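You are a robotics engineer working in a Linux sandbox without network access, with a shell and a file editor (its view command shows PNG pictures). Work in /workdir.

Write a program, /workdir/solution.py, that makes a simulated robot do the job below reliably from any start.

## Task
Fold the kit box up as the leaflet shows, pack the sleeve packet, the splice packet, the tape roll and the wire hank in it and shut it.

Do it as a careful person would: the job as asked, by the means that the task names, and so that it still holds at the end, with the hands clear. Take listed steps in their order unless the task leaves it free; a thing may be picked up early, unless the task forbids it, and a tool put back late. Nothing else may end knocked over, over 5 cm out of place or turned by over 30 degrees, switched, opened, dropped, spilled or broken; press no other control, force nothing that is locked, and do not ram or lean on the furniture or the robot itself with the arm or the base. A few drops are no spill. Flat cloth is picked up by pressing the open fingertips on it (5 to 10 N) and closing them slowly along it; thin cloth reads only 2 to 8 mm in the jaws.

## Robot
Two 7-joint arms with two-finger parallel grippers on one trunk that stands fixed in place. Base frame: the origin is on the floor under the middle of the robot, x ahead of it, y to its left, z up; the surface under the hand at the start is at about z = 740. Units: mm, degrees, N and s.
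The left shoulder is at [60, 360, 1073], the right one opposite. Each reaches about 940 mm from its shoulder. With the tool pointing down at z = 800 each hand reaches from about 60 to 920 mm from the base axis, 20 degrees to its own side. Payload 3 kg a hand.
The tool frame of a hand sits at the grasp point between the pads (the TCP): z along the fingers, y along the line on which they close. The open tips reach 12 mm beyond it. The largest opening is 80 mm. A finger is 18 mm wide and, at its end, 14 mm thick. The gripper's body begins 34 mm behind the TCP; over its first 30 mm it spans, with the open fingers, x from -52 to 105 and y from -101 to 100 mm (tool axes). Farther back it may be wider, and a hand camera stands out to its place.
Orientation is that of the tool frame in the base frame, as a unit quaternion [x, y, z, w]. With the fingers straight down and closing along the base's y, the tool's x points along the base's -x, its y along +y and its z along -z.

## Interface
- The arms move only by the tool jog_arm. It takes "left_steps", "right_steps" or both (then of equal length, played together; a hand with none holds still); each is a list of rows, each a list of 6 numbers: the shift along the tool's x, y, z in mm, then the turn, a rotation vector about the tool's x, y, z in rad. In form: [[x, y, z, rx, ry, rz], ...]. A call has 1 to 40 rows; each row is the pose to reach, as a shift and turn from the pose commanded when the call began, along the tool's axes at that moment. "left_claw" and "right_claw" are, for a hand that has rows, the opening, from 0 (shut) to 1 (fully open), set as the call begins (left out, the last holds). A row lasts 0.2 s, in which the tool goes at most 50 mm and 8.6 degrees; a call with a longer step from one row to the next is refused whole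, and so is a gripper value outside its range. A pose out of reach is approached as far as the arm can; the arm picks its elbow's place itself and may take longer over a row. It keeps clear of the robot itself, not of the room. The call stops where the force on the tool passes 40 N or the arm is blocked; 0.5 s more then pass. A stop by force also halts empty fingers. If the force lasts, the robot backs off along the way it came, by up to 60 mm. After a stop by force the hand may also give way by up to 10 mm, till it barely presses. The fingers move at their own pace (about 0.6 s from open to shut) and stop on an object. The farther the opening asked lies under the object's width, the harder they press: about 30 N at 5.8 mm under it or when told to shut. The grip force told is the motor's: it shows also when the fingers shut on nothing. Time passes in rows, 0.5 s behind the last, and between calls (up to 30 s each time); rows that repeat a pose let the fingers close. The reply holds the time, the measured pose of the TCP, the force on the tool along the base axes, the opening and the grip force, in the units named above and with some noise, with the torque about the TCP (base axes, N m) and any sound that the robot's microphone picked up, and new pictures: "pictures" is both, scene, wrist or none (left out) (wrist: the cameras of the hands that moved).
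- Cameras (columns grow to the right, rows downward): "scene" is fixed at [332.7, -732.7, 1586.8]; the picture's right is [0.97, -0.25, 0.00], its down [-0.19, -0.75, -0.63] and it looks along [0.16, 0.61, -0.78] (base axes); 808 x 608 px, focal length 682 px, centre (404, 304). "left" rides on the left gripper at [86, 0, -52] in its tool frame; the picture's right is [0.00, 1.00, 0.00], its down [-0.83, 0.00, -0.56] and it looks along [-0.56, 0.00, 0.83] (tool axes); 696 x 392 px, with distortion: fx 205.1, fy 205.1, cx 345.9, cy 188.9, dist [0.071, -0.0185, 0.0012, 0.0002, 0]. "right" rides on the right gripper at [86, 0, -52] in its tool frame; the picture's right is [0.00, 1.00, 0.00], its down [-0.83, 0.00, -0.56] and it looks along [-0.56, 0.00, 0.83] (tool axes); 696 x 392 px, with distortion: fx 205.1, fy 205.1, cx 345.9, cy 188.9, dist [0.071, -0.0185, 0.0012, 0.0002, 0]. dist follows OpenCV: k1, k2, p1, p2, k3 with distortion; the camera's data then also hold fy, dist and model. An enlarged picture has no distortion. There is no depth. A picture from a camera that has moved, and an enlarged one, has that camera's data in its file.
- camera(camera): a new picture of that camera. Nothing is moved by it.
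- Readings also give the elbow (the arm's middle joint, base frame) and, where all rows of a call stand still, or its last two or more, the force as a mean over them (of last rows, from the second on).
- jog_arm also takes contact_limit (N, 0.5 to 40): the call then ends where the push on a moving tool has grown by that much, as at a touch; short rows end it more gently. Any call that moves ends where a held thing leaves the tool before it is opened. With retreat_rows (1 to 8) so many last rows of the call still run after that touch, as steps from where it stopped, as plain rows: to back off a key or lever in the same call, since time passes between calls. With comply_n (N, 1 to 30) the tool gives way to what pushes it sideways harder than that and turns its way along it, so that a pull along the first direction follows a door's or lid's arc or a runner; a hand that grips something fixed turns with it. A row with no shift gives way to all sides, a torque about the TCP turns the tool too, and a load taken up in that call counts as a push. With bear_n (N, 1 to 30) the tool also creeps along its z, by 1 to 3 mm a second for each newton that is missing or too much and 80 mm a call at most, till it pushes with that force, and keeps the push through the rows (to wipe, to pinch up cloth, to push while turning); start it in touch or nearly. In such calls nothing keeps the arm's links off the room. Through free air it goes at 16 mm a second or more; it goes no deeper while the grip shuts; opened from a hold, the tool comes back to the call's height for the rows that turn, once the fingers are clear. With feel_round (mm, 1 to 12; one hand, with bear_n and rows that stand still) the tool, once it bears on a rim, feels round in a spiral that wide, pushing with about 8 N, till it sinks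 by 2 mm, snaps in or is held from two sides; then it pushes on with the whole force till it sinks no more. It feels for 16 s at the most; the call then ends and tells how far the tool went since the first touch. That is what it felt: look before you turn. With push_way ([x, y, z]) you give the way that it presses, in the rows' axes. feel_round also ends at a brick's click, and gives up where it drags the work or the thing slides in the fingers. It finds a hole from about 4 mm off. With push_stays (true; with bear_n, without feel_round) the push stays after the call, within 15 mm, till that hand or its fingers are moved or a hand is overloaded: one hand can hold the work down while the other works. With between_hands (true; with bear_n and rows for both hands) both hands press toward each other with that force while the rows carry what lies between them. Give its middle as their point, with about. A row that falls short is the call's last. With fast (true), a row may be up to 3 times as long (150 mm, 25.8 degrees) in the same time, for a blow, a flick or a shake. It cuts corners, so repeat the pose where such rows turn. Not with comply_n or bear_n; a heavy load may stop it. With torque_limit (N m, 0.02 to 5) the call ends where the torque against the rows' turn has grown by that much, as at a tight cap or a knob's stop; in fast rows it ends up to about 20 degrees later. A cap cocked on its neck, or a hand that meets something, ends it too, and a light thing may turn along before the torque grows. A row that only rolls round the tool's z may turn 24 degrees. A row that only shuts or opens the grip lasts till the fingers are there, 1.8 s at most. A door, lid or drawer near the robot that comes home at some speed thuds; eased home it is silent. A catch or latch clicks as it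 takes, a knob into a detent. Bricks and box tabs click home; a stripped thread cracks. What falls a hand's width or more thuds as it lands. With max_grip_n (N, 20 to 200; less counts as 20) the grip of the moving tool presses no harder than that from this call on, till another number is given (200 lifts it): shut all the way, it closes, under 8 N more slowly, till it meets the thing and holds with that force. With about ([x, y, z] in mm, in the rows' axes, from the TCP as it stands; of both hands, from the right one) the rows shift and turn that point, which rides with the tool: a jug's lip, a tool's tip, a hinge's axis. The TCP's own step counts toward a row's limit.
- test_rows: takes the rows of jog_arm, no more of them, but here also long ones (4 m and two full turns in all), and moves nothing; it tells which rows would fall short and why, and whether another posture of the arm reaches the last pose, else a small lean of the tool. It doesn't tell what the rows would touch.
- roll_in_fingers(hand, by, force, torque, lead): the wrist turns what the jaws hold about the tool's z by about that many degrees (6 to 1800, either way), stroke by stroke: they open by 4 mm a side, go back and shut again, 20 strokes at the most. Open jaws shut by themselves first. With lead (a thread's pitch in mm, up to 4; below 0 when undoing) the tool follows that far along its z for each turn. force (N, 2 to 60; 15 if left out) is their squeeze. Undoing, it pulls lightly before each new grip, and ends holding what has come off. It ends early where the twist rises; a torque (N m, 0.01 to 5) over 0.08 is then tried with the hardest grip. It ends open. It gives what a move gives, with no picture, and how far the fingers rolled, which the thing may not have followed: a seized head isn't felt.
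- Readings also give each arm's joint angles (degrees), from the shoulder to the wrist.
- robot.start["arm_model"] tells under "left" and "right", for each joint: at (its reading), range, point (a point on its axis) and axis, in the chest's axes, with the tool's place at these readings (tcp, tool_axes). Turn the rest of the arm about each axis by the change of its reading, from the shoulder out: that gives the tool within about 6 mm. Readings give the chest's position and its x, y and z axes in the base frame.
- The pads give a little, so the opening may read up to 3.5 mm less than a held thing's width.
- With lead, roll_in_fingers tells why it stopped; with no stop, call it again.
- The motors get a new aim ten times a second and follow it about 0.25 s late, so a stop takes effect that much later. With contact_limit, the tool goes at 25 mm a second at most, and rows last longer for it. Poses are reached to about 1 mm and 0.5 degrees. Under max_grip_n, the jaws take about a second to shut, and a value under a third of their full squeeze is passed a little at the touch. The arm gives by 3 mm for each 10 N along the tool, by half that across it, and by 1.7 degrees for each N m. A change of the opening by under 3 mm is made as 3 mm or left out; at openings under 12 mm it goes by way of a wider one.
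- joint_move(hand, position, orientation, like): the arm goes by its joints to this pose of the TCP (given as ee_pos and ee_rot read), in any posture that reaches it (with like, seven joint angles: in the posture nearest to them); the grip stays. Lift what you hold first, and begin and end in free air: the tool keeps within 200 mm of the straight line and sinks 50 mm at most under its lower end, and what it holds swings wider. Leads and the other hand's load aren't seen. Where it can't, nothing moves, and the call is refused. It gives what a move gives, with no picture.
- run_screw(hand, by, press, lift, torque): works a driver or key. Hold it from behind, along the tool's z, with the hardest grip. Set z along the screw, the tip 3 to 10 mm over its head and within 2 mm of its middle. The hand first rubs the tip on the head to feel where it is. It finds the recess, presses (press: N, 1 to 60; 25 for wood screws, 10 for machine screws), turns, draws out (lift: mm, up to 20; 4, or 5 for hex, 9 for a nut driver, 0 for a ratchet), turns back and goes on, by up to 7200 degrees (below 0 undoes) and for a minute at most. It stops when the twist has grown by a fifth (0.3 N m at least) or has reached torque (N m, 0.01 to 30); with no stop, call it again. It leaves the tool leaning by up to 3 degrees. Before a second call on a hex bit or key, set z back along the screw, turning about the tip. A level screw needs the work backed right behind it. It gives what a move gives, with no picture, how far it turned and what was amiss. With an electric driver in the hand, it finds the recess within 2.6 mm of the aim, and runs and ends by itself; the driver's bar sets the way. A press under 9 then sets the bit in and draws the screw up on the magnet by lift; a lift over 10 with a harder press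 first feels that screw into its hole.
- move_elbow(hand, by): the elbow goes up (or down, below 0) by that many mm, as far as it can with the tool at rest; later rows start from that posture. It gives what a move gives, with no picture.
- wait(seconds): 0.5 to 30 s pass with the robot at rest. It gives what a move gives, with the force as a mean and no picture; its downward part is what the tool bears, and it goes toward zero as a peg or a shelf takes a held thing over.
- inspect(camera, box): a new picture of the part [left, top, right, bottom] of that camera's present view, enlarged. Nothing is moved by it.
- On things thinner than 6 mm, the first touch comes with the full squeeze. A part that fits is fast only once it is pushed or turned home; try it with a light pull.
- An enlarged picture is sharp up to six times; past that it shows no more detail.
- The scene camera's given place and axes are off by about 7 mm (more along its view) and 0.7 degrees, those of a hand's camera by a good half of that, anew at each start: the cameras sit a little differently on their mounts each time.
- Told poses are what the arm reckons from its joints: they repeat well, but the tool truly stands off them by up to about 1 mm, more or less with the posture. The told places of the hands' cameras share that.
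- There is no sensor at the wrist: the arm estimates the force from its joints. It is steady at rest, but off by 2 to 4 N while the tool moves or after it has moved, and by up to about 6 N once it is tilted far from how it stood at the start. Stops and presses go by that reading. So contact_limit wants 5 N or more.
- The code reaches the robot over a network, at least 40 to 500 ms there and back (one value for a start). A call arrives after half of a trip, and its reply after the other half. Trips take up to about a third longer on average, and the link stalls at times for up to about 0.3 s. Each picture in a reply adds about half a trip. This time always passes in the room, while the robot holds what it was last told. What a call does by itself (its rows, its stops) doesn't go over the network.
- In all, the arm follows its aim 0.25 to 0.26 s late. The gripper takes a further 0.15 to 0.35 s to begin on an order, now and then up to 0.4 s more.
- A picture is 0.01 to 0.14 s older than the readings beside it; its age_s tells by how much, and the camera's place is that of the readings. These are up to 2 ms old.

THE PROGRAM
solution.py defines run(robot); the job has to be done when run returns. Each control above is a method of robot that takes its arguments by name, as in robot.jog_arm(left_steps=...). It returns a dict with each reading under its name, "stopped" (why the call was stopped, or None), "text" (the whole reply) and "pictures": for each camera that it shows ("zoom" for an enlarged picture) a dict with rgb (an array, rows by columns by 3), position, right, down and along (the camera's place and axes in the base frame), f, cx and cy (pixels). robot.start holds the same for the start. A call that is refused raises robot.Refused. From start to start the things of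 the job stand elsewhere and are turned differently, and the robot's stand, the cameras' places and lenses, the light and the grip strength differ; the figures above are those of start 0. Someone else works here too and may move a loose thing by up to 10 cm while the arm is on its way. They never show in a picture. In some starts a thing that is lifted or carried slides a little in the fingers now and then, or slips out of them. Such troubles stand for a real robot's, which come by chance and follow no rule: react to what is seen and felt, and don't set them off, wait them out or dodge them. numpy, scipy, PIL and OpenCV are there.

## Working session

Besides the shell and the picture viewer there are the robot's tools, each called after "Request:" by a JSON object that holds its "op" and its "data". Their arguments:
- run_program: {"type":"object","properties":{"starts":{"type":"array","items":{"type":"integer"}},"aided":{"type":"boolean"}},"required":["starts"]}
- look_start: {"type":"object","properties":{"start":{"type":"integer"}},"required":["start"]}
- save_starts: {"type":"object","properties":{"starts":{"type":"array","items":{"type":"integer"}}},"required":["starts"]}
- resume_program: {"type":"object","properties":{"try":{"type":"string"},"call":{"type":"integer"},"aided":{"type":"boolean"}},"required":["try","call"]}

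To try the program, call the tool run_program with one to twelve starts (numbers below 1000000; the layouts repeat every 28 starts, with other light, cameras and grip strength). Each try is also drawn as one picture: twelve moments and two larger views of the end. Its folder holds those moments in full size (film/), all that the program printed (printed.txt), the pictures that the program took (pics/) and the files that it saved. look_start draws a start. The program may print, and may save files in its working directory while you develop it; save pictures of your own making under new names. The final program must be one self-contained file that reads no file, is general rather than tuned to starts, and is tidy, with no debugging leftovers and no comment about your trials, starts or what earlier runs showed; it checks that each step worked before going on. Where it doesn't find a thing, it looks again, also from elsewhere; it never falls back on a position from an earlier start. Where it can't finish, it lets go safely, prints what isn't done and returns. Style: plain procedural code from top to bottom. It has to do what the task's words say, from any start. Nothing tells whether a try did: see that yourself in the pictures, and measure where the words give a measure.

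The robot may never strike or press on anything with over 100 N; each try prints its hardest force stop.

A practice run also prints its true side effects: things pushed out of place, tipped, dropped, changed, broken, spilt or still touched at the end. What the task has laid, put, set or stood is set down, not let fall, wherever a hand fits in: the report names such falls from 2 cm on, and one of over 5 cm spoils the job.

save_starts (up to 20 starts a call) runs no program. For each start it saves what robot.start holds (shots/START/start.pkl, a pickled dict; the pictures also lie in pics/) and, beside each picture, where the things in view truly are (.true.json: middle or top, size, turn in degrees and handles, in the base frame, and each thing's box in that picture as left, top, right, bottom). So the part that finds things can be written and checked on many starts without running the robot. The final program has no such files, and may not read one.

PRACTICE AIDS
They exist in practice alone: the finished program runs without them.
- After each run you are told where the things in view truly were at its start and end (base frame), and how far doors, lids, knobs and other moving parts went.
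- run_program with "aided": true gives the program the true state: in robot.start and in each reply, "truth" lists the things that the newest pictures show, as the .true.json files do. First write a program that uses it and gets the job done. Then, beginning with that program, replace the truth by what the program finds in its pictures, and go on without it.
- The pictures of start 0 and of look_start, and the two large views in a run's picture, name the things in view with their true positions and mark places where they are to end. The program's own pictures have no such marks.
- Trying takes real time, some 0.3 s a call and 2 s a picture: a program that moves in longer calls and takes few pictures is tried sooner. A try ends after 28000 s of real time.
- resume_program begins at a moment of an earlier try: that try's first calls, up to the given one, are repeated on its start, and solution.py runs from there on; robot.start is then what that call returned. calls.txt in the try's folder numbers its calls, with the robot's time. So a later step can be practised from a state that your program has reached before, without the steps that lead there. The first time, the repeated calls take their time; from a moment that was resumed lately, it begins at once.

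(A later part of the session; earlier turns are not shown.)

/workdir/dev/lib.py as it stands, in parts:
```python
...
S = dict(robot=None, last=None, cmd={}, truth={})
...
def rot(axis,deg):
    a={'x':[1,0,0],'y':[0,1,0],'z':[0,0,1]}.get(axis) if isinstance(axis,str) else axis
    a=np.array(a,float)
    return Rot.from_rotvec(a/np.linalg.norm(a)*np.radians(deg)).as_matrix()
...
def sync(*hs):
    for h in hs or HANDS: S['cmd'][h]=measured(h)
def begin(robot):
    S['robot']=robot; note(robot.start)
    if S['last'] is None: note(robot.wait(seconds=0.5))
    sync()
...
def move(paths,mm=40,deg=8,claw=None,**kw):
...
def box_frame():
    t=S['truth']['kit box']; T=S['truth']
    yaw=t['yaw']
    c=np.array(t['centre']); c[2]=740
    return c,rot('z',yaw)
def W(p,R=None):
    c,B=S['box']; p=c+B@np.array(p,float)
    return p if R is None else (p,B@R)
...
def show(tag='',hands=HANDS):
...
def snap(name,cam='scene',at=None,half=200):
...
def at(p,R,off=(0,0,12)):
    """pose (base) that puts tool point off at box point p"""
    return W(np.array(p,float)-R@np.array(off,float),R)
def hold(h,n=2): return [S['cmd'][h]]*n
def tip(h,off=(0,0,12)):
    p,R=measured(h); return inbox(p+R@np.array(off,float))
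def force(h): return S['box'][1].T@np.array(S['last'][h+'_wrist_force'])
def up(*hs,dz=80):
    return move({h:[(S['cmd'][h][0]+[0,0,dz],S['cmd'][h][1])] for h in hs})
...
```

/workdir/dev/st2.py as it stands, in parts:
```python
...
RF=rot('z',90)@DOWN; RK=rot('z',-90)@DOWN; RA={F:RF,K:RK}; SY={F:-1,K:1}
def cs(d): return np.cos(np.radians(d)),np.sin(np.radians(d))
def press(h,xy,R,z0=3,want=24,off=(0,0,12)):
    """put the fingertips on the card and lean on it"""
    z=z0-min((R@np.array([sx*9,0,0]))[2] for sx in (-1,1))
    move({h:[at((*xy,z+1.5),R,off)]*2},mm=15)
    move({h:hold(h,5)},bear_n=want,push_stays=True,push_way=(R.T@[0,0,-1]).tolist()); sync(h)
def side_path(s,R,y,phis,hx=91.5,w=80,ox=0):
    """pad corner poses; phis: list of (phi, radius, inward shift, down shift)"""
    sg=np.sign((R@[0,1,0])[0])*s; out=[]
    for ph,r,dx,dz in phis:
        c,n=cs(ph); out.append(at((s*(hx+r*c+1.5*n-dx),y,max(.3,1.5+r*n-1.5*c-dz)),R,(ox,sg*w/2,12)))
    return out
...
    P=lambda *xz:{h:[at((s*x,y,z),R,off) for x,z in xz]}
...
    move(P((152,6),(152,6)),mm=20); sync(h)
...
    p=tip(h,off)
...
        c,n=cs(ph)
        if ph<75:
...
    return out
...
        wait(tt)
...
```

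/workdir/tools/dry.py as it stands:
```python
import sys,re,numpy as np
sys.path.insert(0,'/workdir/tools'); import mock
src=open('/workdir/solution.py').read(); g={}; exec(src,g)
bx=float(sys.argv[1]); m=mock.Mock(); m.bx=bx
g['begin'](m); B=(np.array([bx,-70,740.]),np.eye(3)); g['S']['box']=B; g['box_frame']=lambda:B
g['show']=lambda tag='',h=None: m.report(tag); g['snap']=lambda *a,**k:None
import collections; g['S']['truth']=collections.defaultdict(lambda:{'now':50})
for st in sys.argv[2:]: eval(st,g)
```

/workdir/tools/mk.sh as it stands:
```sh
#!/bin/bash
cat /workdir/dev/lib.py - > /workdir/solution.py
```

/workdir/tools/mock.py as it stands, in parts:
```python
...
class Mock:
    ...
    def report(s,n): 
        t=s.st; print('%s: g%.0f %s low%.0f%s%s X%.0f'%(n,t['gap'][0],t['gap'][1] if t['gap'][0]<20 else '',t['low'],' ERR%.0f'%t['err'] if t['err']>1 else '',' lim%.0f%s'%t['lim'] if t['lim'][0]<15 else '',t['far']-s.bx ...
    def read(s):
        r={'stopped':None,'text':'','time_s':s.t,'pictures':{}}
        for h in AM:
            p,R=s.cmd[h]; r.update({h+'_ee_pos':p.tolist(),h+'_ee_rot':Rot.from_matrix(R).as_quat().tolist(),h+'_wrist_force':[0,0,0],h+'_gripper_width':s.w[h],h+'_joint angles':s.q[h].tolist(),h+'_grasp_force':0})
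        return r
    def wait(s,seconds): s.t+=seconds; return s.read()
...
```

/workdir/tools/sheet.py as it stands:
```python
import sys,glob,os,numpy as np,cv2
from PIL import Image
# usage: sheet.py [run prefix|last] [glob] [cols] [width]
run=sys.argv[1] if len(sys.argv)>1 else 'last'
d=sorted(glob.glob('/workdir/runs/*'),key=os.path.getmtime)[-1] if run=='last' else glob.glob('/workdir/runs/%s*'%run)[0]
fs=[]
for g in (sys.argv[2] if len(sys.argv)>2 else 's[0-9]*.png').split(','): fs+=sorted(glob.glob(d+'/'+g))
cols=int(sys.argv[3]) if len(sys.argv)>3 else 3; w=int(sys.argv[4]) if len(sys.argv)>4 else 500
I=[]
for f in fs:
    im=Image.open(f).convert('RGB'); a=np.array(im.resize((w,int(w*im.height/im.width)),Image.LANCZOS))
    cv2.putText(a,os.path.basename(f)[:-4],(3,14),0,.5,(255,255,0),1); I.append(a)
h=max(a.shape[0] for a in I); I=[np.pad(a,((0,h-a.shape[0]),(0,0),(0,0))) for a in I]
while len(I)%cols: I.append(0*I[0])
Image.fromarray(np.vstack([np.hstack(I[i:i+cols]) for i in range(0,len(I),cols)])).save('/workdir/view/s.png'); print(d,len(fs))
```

```bash
cd /workdir
python - <<'E'
s=open('dev/st2.py').read()
a=s.index("def lift_side")
s=s[:a]+'''def pad(R,d,w=80):
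    """tool offset of the pad's lower edge on side d"""
    return (0,np.sign(R[:,1]@d)*w/2,12)
def lever(s,h,o,ph0,top):
    """hand h lifts the edge on side s, o pins the opposite wall"""
    R=rot('y',2.4*s)@RA[h]; y=25*SY[h]; off=pad(R,[s,0,0]); way=(R.T@[-s,0,0]).tolist()
    Ro=rot('x',-12*SY[o])@RA[o]; po=(-s*124,30*SY[o])
    P=lambda *xz:{h:[at((s*x,y,z),R,off) for x,z in xz]}
    move({**P((152,50)),o:[at((*po,50),Ro)]},claw={h:80,o:0})
    press(o,po,Ro,want=22)
    move(P((152,6),(152,6)),mm=20); sync(h)
    move(P((150,.2),(141,.2)),mm=1.5); show('push',[h])
    ph=[.25,.6,1.2,2,3.2,4.7]+list(np.linspace(6.5,top,13))+[top]+list(np.linspace(top,top-17,9))
    move({h:hold(h,4)+[at((s*(-91.5+233*cs(p+ph0)[0]),y,.2+236.5*(cs(p+ph0)[1]-cs(ph0)[1])),R,off) for p in ph]},bear_n=7,push_way=way); show('arc',[h]); sync(h)
    p=tip(h,off)
    move({h:[at(p+[s*18,0,-3],R,off),at([s*158,y,90],R,off)]},mm=8); sync(h)
    move({o:[(S['cmd'][o][0]+[0,0,30],S['cmd'][o][1])]},mm=5); up(o,dz=40); sync(o); show('off',[])
def wall_path(s,R,y,phis,ox=0):
    """pad's lower edge for a wall at these angles, the pad leaning out by 15 degrees"""
    out=[]; off=np.add(pad(R,[s,0,0]),[ox,0,0])
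    for ph,push in phis:
        c,n=cs(ph)
        if ph<75:
            x,z=53.5*c+1.5*n,1.5+53.5*n-1.5*c; e=min(12,(z-4.3)/.966); x,z=x-.259*e-push,z-.966*e
        else: x,z=41.5*c+(1.5-push)*n,1.5+41.5*n-(1.5-push)*c
        out.append(at((s*(91.5+x),y,z),R,off))
    return out
def fold_side(s,h):
    R=rot('y',15*s)@RA[h]; y=42*SY[h]; off=pad(R,[s,0,0])
    move({h:[at((s*152,y,70),R,off),at((s*152,y,10),R,off)]},mm=25,claw={h:80})
    move({h:wall_path(s,R,y,[(11,-8),(11,4),(17,6),(24,5),(32,4)])},mm=3); show('32',[h])
    move({h:wall_path(s,R,y,[(p,3) for p in (42,52,62,72,82,92)])},mm=6); show('92',[h])
    move({h:wall_path(s,R,y,[(p,0) for p in (80,65,50,40)]+[(40,-12)])+[at((s*148,y,75),R,off)]},mm=12); show('rest',[])
def overbend(s,h,top,t):
    R=rot('y',15*s)@RA[h]; y=55; off=pad(R,[s,0,0])
    move({h:[at((s*145,y,75),R,off)]+wall_path(s,R,y,[(40,-10)])},mm=25,claw={h:80})
    for tt in t:
        move({h:wall_path(s,R,y,[(p,2) for p in (45,58,72,85,98,110,120,130,top)])},mm=6); show('top',[h])
        wait(tt)
        move({h:wall_path(s,R,y,[(p,0) for p in (125,110,95,80,65,55)])},mm=10); show('rest after %d'%tt,[])
    move({h:wall_path(s,R,y,[(55,-8)])+[at((s*130,y,80),R,off)]},mm=15)
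def stage2a():
    move({K:[at((100,150,200),RK)],F:[at((-100,-150,200),RF)]})
    lever(-1,F,K,0,30); S['box']=box_frame()
    if S['truth']['right side']['now']<5: return
    lever(1,K,F,2.5,32); S['box']=box_frame()
    return S['truth']['left side']['now']>5
def stage2b():
    Ro=rot('x',-14)@RK
    move({K:[at((10,45,60),Ro)],F:[at((-120,-60,70),RF)]},claw={K:80,F:80})
    press(K,(10,45),Ro,want=22)
    fold_side(-1,F); S['box']=box_frame()
    move({F:[at((-60,-90,90),RF),at((60,-90,90),RF)]})
    up(K,dz=25); sync(K); press(K,(-14,45),Ro,want=22)
    fold_side(1,F); up(K,dz=80); sync(); S['box']=box_frame()
def stage2c():
    Ro=rot('x',-14)@RK
    move({K:[at((0,175,70),Ro)]}); press(K,(0,175),Ro,want=22)
    overbend(1,F,136,(1,10,30)); S['box']=box_frame()
    overbend(-1,F,146,(1,10)); up(K,dz=80); sync(); show('2c')
'''
s=s.replace("(10,45","(14,45")
open('dev/st2.py','w').write(s)
E
(cat dev/st2.py; cat <<'E'
def run(robot):
    begin(robot); S['box']=box_frame()
    if stage2a(): stage2b(); stage2c()
E
) | tools/mk.sh; python - <<'E'
s=open('/workdir/tools/mock.py').read()
s=s.replace("print('%-14s t=%.0f gap %.0f %s low %.0f err %.1f lim %.0f %s leafX %.0f'%(n,s.t,*t['gap'],t['low'],t['err'],*t['lim'],t['far']-s.bx),file=sys.stderr)","print('%s: g%.0f %s low%.0f%s%s X%.0f'%(n,t['gap'][0],t['gap'][1] if t['gap'][0]<20 else '',t['low'],' ERR%.0f'%t['err'] if t['err']>1 else '',' lim%.0f%s'%t['lim'] if t['lim'][0]<15 else '',t['far']-s.bx),end=' | ')")
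open('/workdir/tools/mock.py','w').write(s)
E
python tools/dry.py 560 'stage2a()' 'stage2b()' 'stage2c()'
```

```text
push: g12 l5/l7@5.0 low31 X194 | arc: g1 l5/body@7.24 low31 X194 | off: g5 l5/l7@8.0 low31 X194 | push: g23  low31 X184 | arc: g23  low31 X175 | off: g36  low31 X143 | 32: g22  low27 X106 | 92: g23  low27 X85 | rest: g24  low27 X85 | 32: g31  low27 X199 | 92: g26  low27 X167 | rest: g28  low27 X179 | top: g34  low27 X177 | rest after 1: g41  low27 X151 | top: g37  low27 X156 | rest after 10: g41  low27 X151 | top: g37  low27 X156 | rest after 30: g41  low27 X151 | top: g34  low27 X159 | rest after 1: g34  low27 X71 | top: g34  low27 X71 | rest after 10: g34  low27 X71 | 2c: g35  low27 X71 | 
```

```bash
cd /workdir && python - <<'E'
s=open('dev/st2.py').read()
s=s.replace("def lever(s,h,o,ph0,top):","def lever(s,h,o,ph0,top,sep):").replace("y=25*SY[h]","y=15+sep/2*SY[h]").replace("po=(-s*124,30*SY[o])","po=(-s*124,15+sep/2*SY[o])")
s=s.replace("lever(-1,F,K,0,30)","lever(1,K,F,0,30,48)").replace("lever(1,K,F,2.5,32)","lever(-1,F,K,2.5,32,95)").replace("['right side']['now']<5","['left side']['now']<5").replace("return S['truth']['left side']","return S['truth']['right side']")
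open('dev/st2.py','w').write(s)
E
(cat dev/st2.py; cat <<'E'
def run(robot):
    begin(robot); S['box']=box_frame()
    if stage2a(): stage2b(); stage2c()
E
) | tools/mk.sh; python tools/dry.py 560 'stage2a()'
```

```text
push: g19 l5/l7@6.10 low31 X184 | arc: g19 l5/l7@7.3 low31 X175 | off: g34  low31 X151 | push: g40  low31 X194 | arc: g27  low31 X194 | off: g33  low31 X194 | 
```

Request:
{"op": "run_program", "data": {"starts": [22], "aided": true}}

```text
start 22: the program ran to its end; ended at 24 s after 10 calls; force stops 0; side effects: none; picture: runs/027_start22/film.png
truly, at the start (base frame, mm): kit box middle [568.0, -83.0, 741.0], turned -4.0 degrees; sleeve packet middle [850.0, -406.0, 750.0], turned 152.0 degrees; kit box inside top [568.0, -81.0, 743.0], turned -4.0 degrees; splice packet middle [564.0, -400.0, 750.0], turned 131.0 degrees; tape roll middle [736.0, 341.0, 749.0], turned 98.0 degrees; wire hank middle [493.0, 312.0, 750.0], turned 74.0 degrees; kit box lid flap middle [590.0, 271.0, 741.0], turned to 0.0 degrees (shut 90.0, open 0.0); kit box right lid wing middle [691.0, 155.0, 741.0], turned to 0.0 degrees (shut 90.0, open 0.0); kit box lid middle [583.0, 158.0, 741.0], turned to 0.0 degrees (shut 90.0, open 0.0); kit box inner wall middle [557.0, -265.0, 741.0], turned to 0.0 degrees (shut 90.0, open 0.0); kit box wall top middle [559.0, -236.0, 741.0], turned to -0.0 degrees (shut 90.0, open 0.0); kit box front wall middle [561.0, -206.0, 741.0], turned to -0.0 degrees (shut 90.0, open 0.0); kit box left lid wing middle [476.0, 168.0, 741.0], turned to 0.0 degrees (shut 90.0, open 0.0); kit box left front ear middle [443.0, -198.0, 741.0], turned to -0.0 degrees (shut 90.0, open 0.0); kit box back wall middle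 [576.0, 40.0, 741.0], turned to -0.0 degrees (shut 90.0, open 0.0); kit box right back ear middle [694.0, 32.0, 741.0], turned to 0.0 degrees (shut 90.0, open 0.0)
truly, at the end (base frame, mm): kit box middle [568.0, -83.0, 742.0], turned -3.0 degrees; sleeve packet middle [850.0, -406.0, 750.0], turned 152.0 degrees; kit box inside top [569.0, -81.0, 743.0], turned -3.0 degrees; splice packet middle [564.0, -400.0, 750.0], turned 131.0 degrees; tape roll middle [736.0, 341.0, 749.0], turned 98.0 degrees; wire hank middle [493.0, 312.0, 750.0], turned 74.0 degrees; kit box left side middle [450.0, -76.0, 742.0], turned to -0.8 degrees (shut 90.0, open 0.0); kit box right side middle [686.0, -90.0, 742.0], turned to 0.3 degrees (shut 90.0, open 0.0); kit box right back ear middle [693.0, 32.0, 742.0], turned to -0.2 degrees (shut 90.0, open 0.0); kit box left front ear middle [443.0, -198.0, 742.0], turned to 1.0 degrees (shut 90.0, open 0.0); kit box left back ear middle [458.0, 46.0, 742.0], turned to 0.3 degrees (shut 90.0, open 0.0); kit box back wall middle [576.0, 40.0, 742.0], turned to -0.3 degrees (shut 90.0, open 0.0); kit box front wall middle [561.0, -206.0, 742.0], turned to 0.0 degrees (shut 90.0, open 0.0); kit box right front ear middle [679.0, -212.0, 742.0], turned to 0.0 degrees (shut 90.0, open 0.0); kit box wall top middle [559.0, -236.0, 742.0], turned to -0.0 degrees (shut 90.0, open 0.0); kit box inner wall middle [558.0, -265.0, 742.0], turned to -0.0 degrees (shut 90.0, open 0.0)
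truly, parts that move: kit box lid flap turns from 90 (shut) to 0 (open) degrees: 0 at the start, 0 to 0 on the way, 0 at the end; kit box right lid wing turns from 90 (shut) to 0 (open) degrees: 0 at the start, 0 to 0 on the way, -0 at the end; kit box lid turns from 90 (shut) to 0 (open) degrees: 0 at the start, 0 to 0 on the way, 0 at the end; kit box inner wall turns from 90 (shut) to 0 (open) degrees: 0 at the start, 0 to 0 on the way, -0 at the end; kit box wall top turns from 90 (shut) to 0 (open) degrees: -0 at the start, -0 to -0 on the way, -0 at the end; kit box front wall turns from 90 (shut) to 0 (open) degrees: -0 at the start, -0 to -0 on the way, 0 at the end; kit box left lid wing turns from 90 (shut) to 0 (open) degrees: 0 at the start, 0 to 0 on the way, 0 at the end; kit box left front ear turns from 90 (shut) to 0 (open) degrees: -0 at the start, -0 to 1 on the way, 1 at the end
push t=12 Ls=-2 Lf=1 box[0, 0, 3] y-4 t0 |l [103.9, 39.5, 2.6] F[8.4, -1.7, 0.1] w80
arc t=19 Ls=-3 Lf=1 B=-1 box[0, 0, 3] y-3 t0 |l [79.5, 39.9, 54.9] F[0.6, -0.4, -0.2] w80
off t=24 Ls=-1 Lf=1 box[0, 0, 2] y-3 t0
```

```bash
cd /workdir && python tools/sheet.py 027 'film/0[5-9]*,film/1*' 4 400
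```

```text
/workdir/runs/027_start22 7
```

View /workdir/view/s.png

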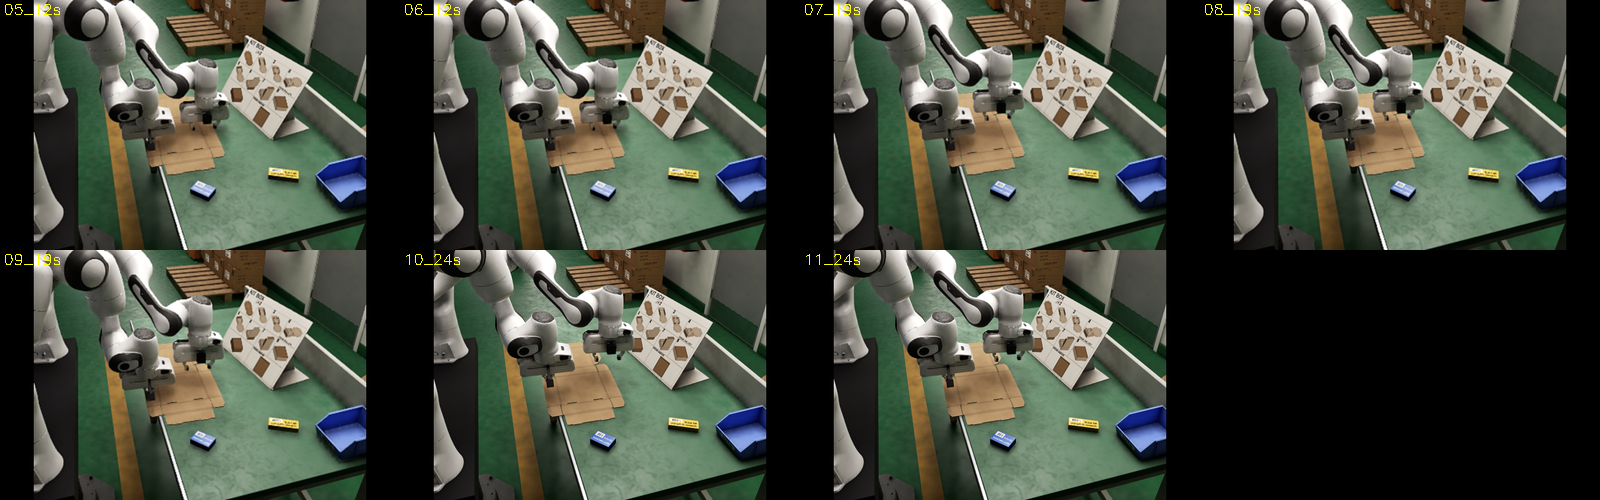

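```bash
cd /workdir
python - <<'E'
import pickle,numpy as np,cv2,json
for s in (5,10,11,18,22,25,27,0,2,24):
    c=pickle.load(open(f'/workdir/shots/{s}/start.pkl','rb'))['pictures']['scene']
    X,Y=np.meshgrid(np.arange(200,520.),np.arange(-560,-380,4.)); d=np.stack([X,Y,0*X+740],-1)-c['position']; z=d@c['along']
    im=cv2.remap(c['rgb'],(d@c['right']/z*c['f']+c['cx']).astype('f4'),(d@c['down']/z*c['f']+c['cy']).astype('f4'),1)
    T={}
    for k in ['scene','left','right']: T.update({t['name']:t for t in json.load(open(f'/workdir/shots/{s}/pics/000_{k}.true.json'))['things']})
    print(s,'edge',200+np.median(im.min(2),0).argmax(),'box',T['kit box']['centre'][:2],'leaf',T.get('leaflet',{}).get('centre'))
E
(cat dev/st2.py; cat <<'E'
def line(h,o,off):
    p=tip(h,off); f=force(h); T=S['truth']; return '(%.0f %.1f|%.0f %.0f %.0f|%.1f %.1f)'%(p[0],p[2],*f,T['left side']['now'],T['right side']['now'])
def run(robot):
    begin(robot); S['box']=box_frame()
    move({K:[at((100,150,200),RK)],F:[at((-100,-150,200),RF)]})
    for s,h,o,sep in ((1,K,F,48),(-1,F,K,95)):
        S['box']=box_frame()
        R=rot('y',2.4*s)@RA[h]; y=15+sep/2*SY[h]; off=pad(R,[s,0,0])
        Ro=rot('x',-12*SY[o])@RA[o]; po=(-s*124,15+sep/2*SY[o])
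        P=lambda *xz:{h:[at((s*x,y,z),R,off) for x,z in xz]}
        move({**P((152,50)),o:[at((*po,50),Ro)]},claw={h:80,o:0})
        press(o,po,Ro,want=22)
        move(P((152,6),(152,6)),mm=20); sync(h)
        move(P((150,.2),(140,.2)),mm=1.5); show('push'); out=[]
        for p in (.5,1,2,3,5,7,10,13,16,20,25,30,22,14):
            move(P((-91.5+231.5*cs(p)[0],.2+235*cs(p)[1])),mm=2 if p<3 else 6); out.append(line(h,o,off))
        print(*out); snap('a',at=W((0,0,0)),half=250)
        p=tip(h,off)
        move({h:[at(p+[s*18,0,-3],R,off),at([s*158,y,90],R,off)]},mm=8); sync(h)
        move({o:[(S['cmd'][o][0]+[0,0,30],S['cmd'][o][1])]},mm=5); up(o,dz=40); sync(o); show('off',[])
E
) | tools/mk.sh
```

```text
5 edge 404 box [563.0, -153.0] leaf None
10 edge 422 box [556.0, -53.0] leaf None
11 edge 297 box [504.0, -26.0] leaf None
18 edge 272 box [486.0, -84.0] leaf None
22 edge 441 box [568.0, -83.0] leaf None
25 edge 200 box [476.0, -2.0] leaf None
27 edge 508 box [660.0, -97.0] leaf None
0 edge 362 box [554.0, 7.0] leaf [842.0, -48.0, 873.0]
2 edge 271 box [492.0, -59.0] leaf [768.0, -84.0, 873.0]
24 edge 409 box [562.0, -59.0] leaf None
```

Request:
{"op": "run_program", "data": {"starts": [10], "aided": true}}

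```text
start 10: the program ran to its end; ended at 74 s after 47 calls; force stops 0; side effects: none; picture: runs/028_start10/film.png
truly, at the start (base frame, mm): kit box middle [556.0, -53.0, 741.0], turned 1.0 degrees; sleeve packet middle [791.0, -521.0, 750.0], turned -171.0 degrees; kit box inside top [556.0, -52.0, 743.0], turned 1.0 degrees; splice packet middle [490.0, -382.0, 750.0], turned -66.0 degrees; tape roll middle [764.0, 256.0, 749.0], turned 157.0 degrees; wire hank middle [847.0, 332.0, 750.0], turned -176.0 degrees; kit box inner wall middle [558.0, -236.0, 741.0], turned to -0.0 degrees (shut 90.0, open 0.0); kit box wall top middle [558.0, -206.0, 741.0], turned to -0.0 degrees (shut 90.0, open 0.0); kit box front wall middle [558.0, -176.0, 741.0], turned to -0.0 degrees (shut 90.0, open 0.0); kit box lid middle [553.0, 188.0, 741.0], turned to 0.0 degrees (shut 90.0, open 0.0); kit box right front ear middle [676.0, -174.0, 741.0], turned to -0.0 degrees (shut 90.0, open 0.0); kit box lid flap middle [552.0, 301.0, 741.0], turned to 0.0 degrees (shut 90.0, open 0.0); kit box right lid wing middle [661.0, 193.0, 741.0], turned to 0.0 degrees (shut 90.0, open 0.0); kit box left lid wing middle [445.0, 190.0, 741.0], turned to 0.0 degrees (shut 90.0, open 0.0); kit box back wall middle [555.0, 70.0, 741.0], turned to -0.0 degrees (shut 90.0, open 0.0); kit box left front ear middle [440.0, -177.0, 741.0], turned to -0.0 degrees (shut 90.0, open 0.0)
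truly, at the end (base frame, mm): kit box middle [557.0, -54.0, 742.0], turned 2.0 degrees; sleeve packet middle [791.0, -521.0, 750.0], turned -171.0 degrees; kit box inside top [557.0, -53.0, 743.0], turned 2.0 degrees; splice packet middle [490.0, -382.0, 750.0], turned -66.0 degrees; tape roll middle [764.0, 256.0, 749.0], turned 157.0 degrees; wire hank middle [847.0, 332.0, 750.0], turned -176.0 degrees; kit box right back ear middle [672.0, 71.0, 742.0], turned to 0.8 degrees (shut 90.0, open 0.0); kit box right side middle [676.0, -51.0, 741.0], turned to -0.0 degrees (shut 90.0, open 0.0); kit box left side middle [440.0, -58.0, 746.0], turned to 9.8 degrees (shut 90.0, open 0.0); kit box left front ear middle [443.0, -180.0, 746.0], turned to -0.3 degrees (shut 90.0, open 0.0); kit box back wall middle [554.0, 69.0, 741.0], turned to -0.0 degrees (shut 90.0, open 0.0); kit box left back ear middle [437.0, 65.0, 746.0], turned to -0.2 degrees (shut 90.0, open 0.0); kit box front wall middle [561.0, -178.0, 742.0], turned to 0.0 degrees (shut 90.0, open 0.0); kit box right lid wing middle [659.0, 193.0, 742.0], turned to 1.0 degrees (shut 90.0, open 0.0); kit box wall top middle [561.0, -208.0, 742.0], turned to -0.0 degrees (shut 90.0, open 0.0); kit box right front ear middle [679.0, -174.0, 742.0], turned to 0.0 degrees (shut 90.0, open 0.0)
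truly, parts that move: kit box inner wall turns from 90 (shut) to 0 (open) degrees: -0 at the start, -0 to -0 on the way, -0 at the end; kit box wall top turns from 90 (shut) to 0 (open) degrees: -0 at the start, -0 to -0 on the way, -0 at the end; kit box front wall turns from 90 (shut) to 0 (open) degrees: -0 at the start, -0 to 2.2 on the way, 0 at the end; kit box lid turns from 90 (shut) to 0 (open) degrees: 0 at the start, 0 to 0 on the way, 0 at the end; kit box right front ear turns from 90 (shut) to 0 (open) degrees: -0 at the start, -0 to -0 on the way, 0 at the end; kit box lid flap turns from 90 (shut) to 0 (open) degrees: 0 at the start, 0 to 0 on the way, 0 at the end; kit box right lid wing turns from 90 (shut) to 0 (open) degrees: 0 at the start, 0 to 1 on the way, 1 at the end; kit box left lid wing turns from 90 (shut) to 0 (open) degrees: 0 at the start, 0 to 0 on the way, 0 at the end
push t=13  box[0, 0, 2] y1 t0 |l [103.9, 39.6, 3.3] F[10.1, -0.5, 0.6] w80 |r [-124.6, -8.9, 5.0] F[-8.2, -1.2, 22.9] w0
(144 3.7|9 0 0|0.6 0.1) (144 5.5|8 -0 0|1.0 0.3) (144 9.3|9 -0 -1|1.9 0.6) (144 14.1|8 1 -1|3.0 0.7) (143 21.6|7 0 -2|4.7 1.3) (142 30.3|8 0 -2|6.7 2.0) (140 42.6|6 -0 -1|9.4 3.1) (138 54.3|8 -0 -1|12.0 4.2) (134 66.7|7 1 -1|14.8 5.1) (130 82.8|7 2 -1|18.7 5.6) (122 101.5|7 2 -2|23.4 5.9) (112 119.4|8 0 1|28.4 5.9) (126 90.8|5 2 4|20.8 5.5) (137 58.9|6 -0 3|13.3 3.9)
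off t=38 Ls=7 Rs=1 F=1 box[0, 0, 2] y1 t0
push t=48 Ls=7 F=1 box[1, -1, 2] y1 t0 |l [124.9, 62.5, 5.0] F[-7.0, 5.0, 22.4] w0 |r [-102.1, -32.6, 2.4] F[-8.2, -1.7, 3.1] w80
(-141 1.7|-6 -2 0|7.5 -0.0) (-141 4.0|-3 -2 -2|9.6 -0.0) (-141 7.6|-4 -1 -4|10.5 0.7) (-140 12.1|-2 -2 -3|11.0 1.6) (-140 20.1|-1 -2 -2|11.0 3.4) (-139 27.7|-1 -2 -3|11.4 4.8) (-137 40.7|-3 -2 -2|12.1 7.2) (-135 52.2|-3 -3 -1|13.7 9.6) (-131 65.3|0 -3 -1|9.8 -0.0) (-126 80.2|-1 0 -2|9.8 -0.0) (-118 99.7|0 -1 -1|9.8 -0.0) (-109 117.3|-1 -2 -0|9.8 -0.0) (-124 87.4|2 -1 -1|9.8 -0.0) (-133 57.0|-0 1 1|9.8 -0.0)
off t=74 Ls=10 Rb=1 Rw=1 box[1, -1, 2] y2 t0
```

```bash
cd /workdir
python - <<'E'
s=open('dev/st2.py').read()
a=s.index("def lever"); b=s.index("def wall_path"); c=s.index("def overbend")
s=s[:a]+'''def follow(h,R,off,pts,way,want,f0,push=3.):
    """carry an edge along pts, pushing on it along way"""
    way=np.array(way,float); log=[]
    for i,p in enumerate(pts):
        for k in range(4):
            move({h:[at(p+push*way,R,off)]},mm=2 if i<2 else 6)
            f=-(force(h)-f0)@way; push+=np.clip((want-f)*.7,-2,4); log.append('%.0f'%f)
            if f>want-(1.5 if i==0 else 3.5): break
        else: print('lost',i,*log); return None
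    d=(tip(h,off)-p)@way; print('follow',*log,'push %.1f d %.1f'%(push,d))
    return d
def lever(s,h,o,ph0,top,sep):
    """hand h lifts the edge on side s, o pins the opposite wall"""
    R=rot('y',2.4*s)@RA[h]; y=15+sep/2*SY[h]; off=pad(R,[s,0,0])
    Ro=rot('x',-12*SY[o])@RA[o]; po=(-s*126,15+sep/2*SY[o])
    P=lambda *xz:{h:[at((s*x,y,z),R,off) for x,z in xz]}
    move({**P((152,50)),o:[at((*po,50),Ro)]},claw={h:80,o:0})
    press(o,po,Ro,want=22)
    move(P((152,6),(152,6)),mm=20); sync(h); f0=force(h)
    move(P((150,.2)),mm=1.5)
    follow(h,R,off,[np.array([s*(-91.5+236.5*cs(p+ph0)[0]),y,.2+236*(cs(p+ph0)[1]-cs(ph0)[1])]) for p in (0,1.5,5,10,16,23,top,top-10,top-19)],[-s,0,0],7,f0); show('arc',[])
    p=tip(h,off)
    move({h:[at(p+[s*18,0,-3],R,off),at([s*158,y,90],R,off)]},mm=8)
    move({o:[(S['cmd'][o][0]+[0,0,30],S['cmd'][o][1])]},mm=5); up(o,dz=40); sync(o); show('off',[])
def wall_pt(s,y,ph,al,push=0):
    """pad's lower edge for a wall at this angle, the pad leaning out by al degrees"""
    c,n=cs(ph); ca,sa=cs(al)
    if ph<90-al:
        x,z=53.5*c+1.5*n,1.5+53.5*n-1.5*c; e=min(4+max(0,ph-35)*.25,12,(z-14.5*sa)/ca); x,z=x-sa*e-push,z-ca*e
    else: x,z=41.5*c+(1.5-push)*n,1.5+41.5*n-(1.5-push)*c
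    return np.array([s*(91.5+x),y,z])
def wall_path(s,R,y,phis,al=15): return [at(wall_pt(s,y,ph,al,push),R,pad(R,[s,0,0])) for ph,push in phis]
def fold_side(s,h):
    al=7; R=rot('y',al*s)@RA[h]; y=42*SY[h]; off=pad(R,[s,0,0])
    move({h:[at((s*152,y,70),R,off),at((s*152,y,8),R,off),at((s*152,y,8),R,off)]},mm=25,claw={h:80}); sync(h); f0=force(h)
    move({h:[at((s*150,y,1.5),R,off)]},mm=1.5)
    d=follow(h,R,off,[wall_pt(s,y,p,al) for p in (6,11,17,24,32,42)],[-s,0,0],10,f0); show('42',[h])
    if d is None: d=0
    move({h:wall_path(s,R,y,[(p,d+2) for p in (52,62,72,82,90)],al)},mm=6); show('90',[h])
    move({h:wall_path(s,R,y,[(p,0) for p in (80,65,50,40)]+[(40,-12)],al)+[at((s*148,y,75),R,off)]},mm=12); show('rest',[])
'''+s[c:]
open('dev/st2.py','w').write(s)
E
(cat dev/st2.py; cat <<'E'
def run(robot):
    begin(robot); S['box']=box_frame()
    if stage2a(): stage2b(); stage2c()
E
) | tools/mk.sh
```

```text
(no output)
```

Request:
{"op": "run_program", "data": {"starts": [10], "aided": true}}

```text
start 10: the program ran to its end; ended at 218 s after 89 calls; force stops 1, the hardest at 40 N; side effects: none; picture: runs/029_start10/film.png
truly, at the start (base frame, mm): kit box middle [556.0, -53.0, 741.0], turned 1.0 degrees; sleeve packet middle [791.0, -521.0, 750.0], turned -171.0 degrees; kit box inside top [556.0, -52.0, 743.0], turned 1.0 degrees; splice packet middle [490.0, -382.0, 750.0], turned -66.0 degrees; tape roll middle [764.0, 256.0, 749.0], turned 157.0 degrees; wire hank middle [847.0, 332.0, 750.0], turned -176.0 degrees; kit box inner wall middle [558.0, -236.0, 741.0], turned to -0.0 degrees (shut 90.0, open 0.0); kit box wall top middle [558.0, -206.0, 741.0], turned to -0.0 degrees (shut 90.0, open 0.0); kit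 box front wall middle [558.0, -176.0, 741.0], turned to -0.0 degrees (shut 90.0, open 0.0); kit box lid middle [553.0, 188.0, 741.0], turned to 0.0 degrees (shut 90.0, open 0.0); kit box right front ear middle [676.0, -174.0, 741.0], turned to -0.0 degrees (shut 90.0, open 0.0); kit box lid flap middle [552.0, 301.0, 741.0], turned to 0.0 degrees (shut 90.0, open 0.0); kit box right lid wing middle [661.0, 193.0, 741.0], turned to 0.0 degrees (shut 90.0, open 0.0); kit box left lid wing middle [445.0, 190.0, 741.0], turned to 0.0 degrees (shut 90.0, open 0.0); kit box back wall middle [555.0, 70.0, 741.0], turned to -0.0 degrees (shut 90.0, open 0.0); kit box left front ear middle [440.0, -177.0, 741.0], turned to -0.0 degrees (shut 90.0, open 0.0)
truly, at the end (base frame, mm): kit box middle [571.0, -53.0, 742.0], turned 2.0 degrees; sleeve packet middle [791.0, -521.0, 750.0], turned -171.0 degrees; kit box inside top [571.0, -51.0, 743.0], turned 2.0 degrees; splice packet middle [490.0, -382.0, 750.0], turned -66.0 degrees; tape roll middle [764.0, 256.0, 749.0], turned 157.0 degrees; wire hank middle [847.0, 332.0, 750.0], turned -176.0 degrees; kit box back wall middle [566.0, 70.0, 742.0], turned to -0.0 degrees (shut 90.0, open 0.0); kit box lid middle [561.0, 188.0, 741.0], turned to 0.0 degrees (shut 90.0, open 0.0); kit box left side middle [454.0, -58.0, 747.0], turned to 12.0 degrees (shut 90.0, open 0.0); kit box left back ear middle [449.0, 65.0, 747.0], turned to 0.0 degrees (shut 90.0, open 0.0); kit box right back ear middle [662.0, 74.0, 768.0], turned to -1.3 degrees (shut 90.0, open 0.0); kit box left lid wing middle [453.0, 187.0, 742.0], turned to 1.4 degrees (shut 90.0, open 0.0); kit box right lid wing middle [669.0, 196.0, 742.0], turned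 to 1.3 degrees (shut 90.0, open 0.0); kit box lid flap middle [556.0, 302.0, 742.0], turned to 0.1 degrees (shut 90.0, open 0.0); kit box left front ear middle [459.0, -180.0, 747.0], turned to 0.1 degrees (shut 90.0, open 0.0); kit box right side middle [667.0, -49.0, 768.0], turned to 80.8 degrees (shut 90.0, open 0.0)
truly, parts that move: kit box inner wall turns from 90 (shut) to 0 (open) degrees: -0 at the start, -0 to -0 on the way, -0 at the end; kit box wall top turns from 90 (shut) to 0 (open) degrees: -0 at the start, -0.1 to -0 on the way, -0.1 at the end; kit box front wall turns from 90 (shut) to 0 (open) degrees: -0 at the start, -0 to 0.7 on the way, 0.2 at the end; kit box lid turns from 90 (shut) to 0 (open) degrees: 0 at the start, 0 to 0 on the way, 0 at the end; kit box right front ear turns from 90 (shut) to 0 (open) degrees: -0 at the start, -1.9 to -0 on the way, -1.3 at the end; kit box lid flap turns from 90 (shut) to 0 (open) degrees: 0 at the start, 0 to 0.1 on the way, 0.1 at the end; kit box right lid wing turns from 90 (shut) to 0 (open) degrees: 0 at the start, -0.1 to 2.5 on the way, 1.3 at the end; kit box left lid wing turns from 90 (shut) to 0 (open) degrees: 0 at the start, 0 to 1.4 on the way, 1.4 at the end
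lost 7 6 8 7 5 8 8 7 -1 1 1 1
arc t=28 Ls=4 Rf=-0 Rb=-0 F=1 B=1 box[1, 1, 8] y1 t4
off t=33 Ls=7 F=1 box[1, 1, 2] y1 t0
follow 3 8 2 7 4 8 9 6 7 6 6 push 9.8 d 7.0
arc t=60 Ls=22 Rs=9 Rb=1 F=1 B=2 Rw=2 box[6, -2, 16] y1 t9
off t=65 Ls=12 Rs=7 Rb=1 F=1 Rw=1 box[0, -1, 2] y1 t0
  STOP stopped in row 2 (left hand): the force on the tool passed its limit at 40 N (the readings are from 
lost 0 2 1 2 1
42 t=78 Ls=12 Rs=7 Rb=1 F=0 box[12, 2, 1] y3 t0 |r [-89.4, -41.8, 7.3] F[-1.7, -1.5, 0.5] w80
90 t=82 Ls=12 Rs=7 Rb=1 F=0 box[15, 2, 1] y3 t0 |r [-51.4, -42.3, 48.0] F[-0.8, 0.3, -1.1] w80
rest t=85 Ls=12 Rs=7 Rb=1 F=0 box[15, 2, 1] y3 t0
follow 7 9 9 10 7 9 9 push 9.8 d 4.5
42 t=103 Ls=12 Rs=46 Rb=1 box[-1, -2, 1] y2 t0 |r [87.3, -43.3, 38.8] F[9.9, -2.6, 1.6] w80
90 t=106 Ls=12 Rs=95 Rb=1 box[-1, -2, 1] y2 t0 |r [48.4, -41.7, 48.5] F[6.5, -2.3, -0.6] w80
rest t=109 Ls=12 Rs=47 Rb=1 box[0, -2, 1] y2 t0
top t=122 Ls=12 Rs=135 Rf=-0 Lw=1 Rw=1 box[-1, 0, 1] y2 t0 |r [24.5, 55.0, 42.4] F[5.8, -1.0, 2.3] w80
rest after 1 t=127 Rs=74 Rf=-1 Rb=-1 Lw=1 Rw=1 box[-1, 0, 2] y2 t0
top t=131 Ls=12 Rs=135 Rf=-1 Rb=-1 Lw=1 Rw=1 box[-1, 0, 1] y2 t0 |r [23.9, 55.3, 42.4] F[4.4, -1.6, 2.5] w80
rest after 10 t=145 Rs=80 Rf=-1 Rb=-1 Lw=1 Rw=1 box[-1, 0, 2] y2 t0
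top t=149 Ls=12 Rs=136 Rf=-2 Rb=-2 Lw=1 Rw=1 box[-1, 0, 1] y2 t0 |r [23.8, 55.1, 42.1] F[3.7, -2.3, 3.5] w80
rest after 30 t=183 Rs=81 Rf=-1 Rb=-1 Lw=1 Rw=1 box[-1, 0, 2] y2 t0
top t=192 Ls=12 Rs=81 Rb=-1 Lw=1 Rw=1 box[0, 0, 2] y2 t0 |r [-18.0, 54.9, 34.8] F[0.1, -0.9, -1.1] w80
rest after 1 t=197 Ls=12 Rs=81 Rb=-1 Lw=1 Rw=1 box[0, 0, 2] y2 t0
top t=201 Ls=12 Rs=81 Rb=-1 Lw=1 Rw=1 box[0, 0, 2] y2 t0 |r [-17.9, 55.7, 35.2] F[-1.7, 0.6, -0.6] w80
rest after 10 t=215 Ls=12 Rs=81 Rb=-1 Lw=1 Rw=1 box[0, 0, 2] y2 t0
2c t=218 Ls=12 Rs=81 Rb=-1 Lw=1 Rw=1 box[0, 0, 2] y2 t0 |l [-2.3, 175.2, 76.0] F[-0.8, -0.1, -0.6] w80 |r [-90.9, 54.6, 90.3] F[1.7, -0.7, -2.7] w80
```

```bash
cd /workdir
python - <<'E'
s=open('dev/st2.py').read()
a=s.index("def press"); b=s.index("def side_path"); c=s.index("def pad(")
s=s[:a]+'''def press(h,xy,R,z0=3,want=22,off=(0,0,12)):
    """put the fingertips on the card and lean on it"""
    z=z0-min((R@np.array([sx*9,0,0]))[2] for sx in (-1,1))
    move({h:[at((*xy,z+3.5),R,off)]*2},mm=15); f0=force(h)[2]; z-=want*.2
    for i in range(5):
        move({h:[at((*xy,z),R,off)]},mm=1)
        f=force(h)[2]-f0
        if f>want-2.5: break
        z-=min(4,(want-f)*.35)
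    print('press %d %.0f'%(i,f),end=' ')
'''+s[c:]
s=s.replace("for p in (0,1.5,5,10,16,23,top,top-10,top-19)],[-s,0,0],7,f0); show('arc',[])\n    p=tip(h,off)\n    move({h:[at(p+[s*18,0,-3],R,off),at([s*158,y,90],R,off)]},mm=8)",
"for p in (0,1.5,5,10,16,23,top)],[-s,0,0],7,f0)\n    move(P(*[(-91.5+229*cs(p)[0],236*cs(p)[1]) for p in (24,17,10)],(158,38),(158,90)),mm=10)")
s=s.replace("overbend(1,F,136,(1,10,30))","overbend(1,F,139,(10,))").replace("overbend(-1,F,146,(1,10))","overbend(-1,F,144,(10,))").replace("; show('42',[h])","").replace("; show('90',[h])","")
open('dev/st2.py','w').write(s)
E
cat > dev/st3.py <<'E'
def ear(s,e,h,top,pinch,t=0,w=60,z=30):
    """s: side, e: -1 front / +1 back. The inner finger of the open hand sweeps the ear"""
    R=RA[h]; pts=[]
    hx=91.5+(z+8)*cs(S['truth'][('left','right')[s>0]+' side']['now'])[0]
    def pose(a,push,zz=z):
        c,n=cs(a); u=np.array([-n,c]); v=np.array([-c,-n])        # along the ear, and the way it turns (outward, away from the middle)
        p=np.array([hx,93.2])+40*u-v*(1.5+7.25*abs(v[0])+9*abs(v[1])-push)
        return at((s*(p[0]+7.25+w/2),e*p[1],zz),R)
    move({h:[pose(0,-12,75),pose(0,-12)]},mm=25,claw={h:w})
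    for rng in ((0,15,30),(45,60,75,90),(105,120,135,top)):
        move({h:[pose(a,2) for a in rng]},mm=7); show('ear%d'%rng[-1],[])
    if pinch:
        move({h:[at((s*(hx-1.5),e*58,z),R)]},mm=7)
        move({h:hold(h,5)},claw={h:pinch},max_grip_n=20); show('pinch',[h]); wait(t)
        move({h:hold(h,2)},claw={h:80})
    else:
        wait(t); move({h:[pose(a,0) for a in (135,120,105,90)]},mm=10)
    up(h,dz=50); show('rest',[])
def stage3():
    Ro=rot('x',-14)@RK
    move({K:[at((0,175,70),Ro)]}); press(K,(0,175),Ro,want=20)
    ear(-1,-1,F,160,0,3); ear(1,-1,F,140,14,3); up(K,dz=80); sync(); S['box']=box_frame()
    Ro=rot('x',14)@RF
    move({F:[at((0,-135,80),Ro)]},claw={F:80}); press(F,(0,-135),Ro,want=20)
    ear(-1,1,K,150,0,3); ear(1,1,K,140,22,3); up(F,dz=80); sync(); show('3')
E
(cat dev/st2.py dev/st3.py; cat <<'E'
def run(robot):
    begin(robot); S['box']=box_frame()
    if stage2a(): stage2b(); stage2c(); S['box']=box_frame(); stage3(); snap('a',at=W((0,0,0)),half=250); snap('a','right'); snap('a','left')
E
) | tools/mk.sh
```

```text
(no output)
```

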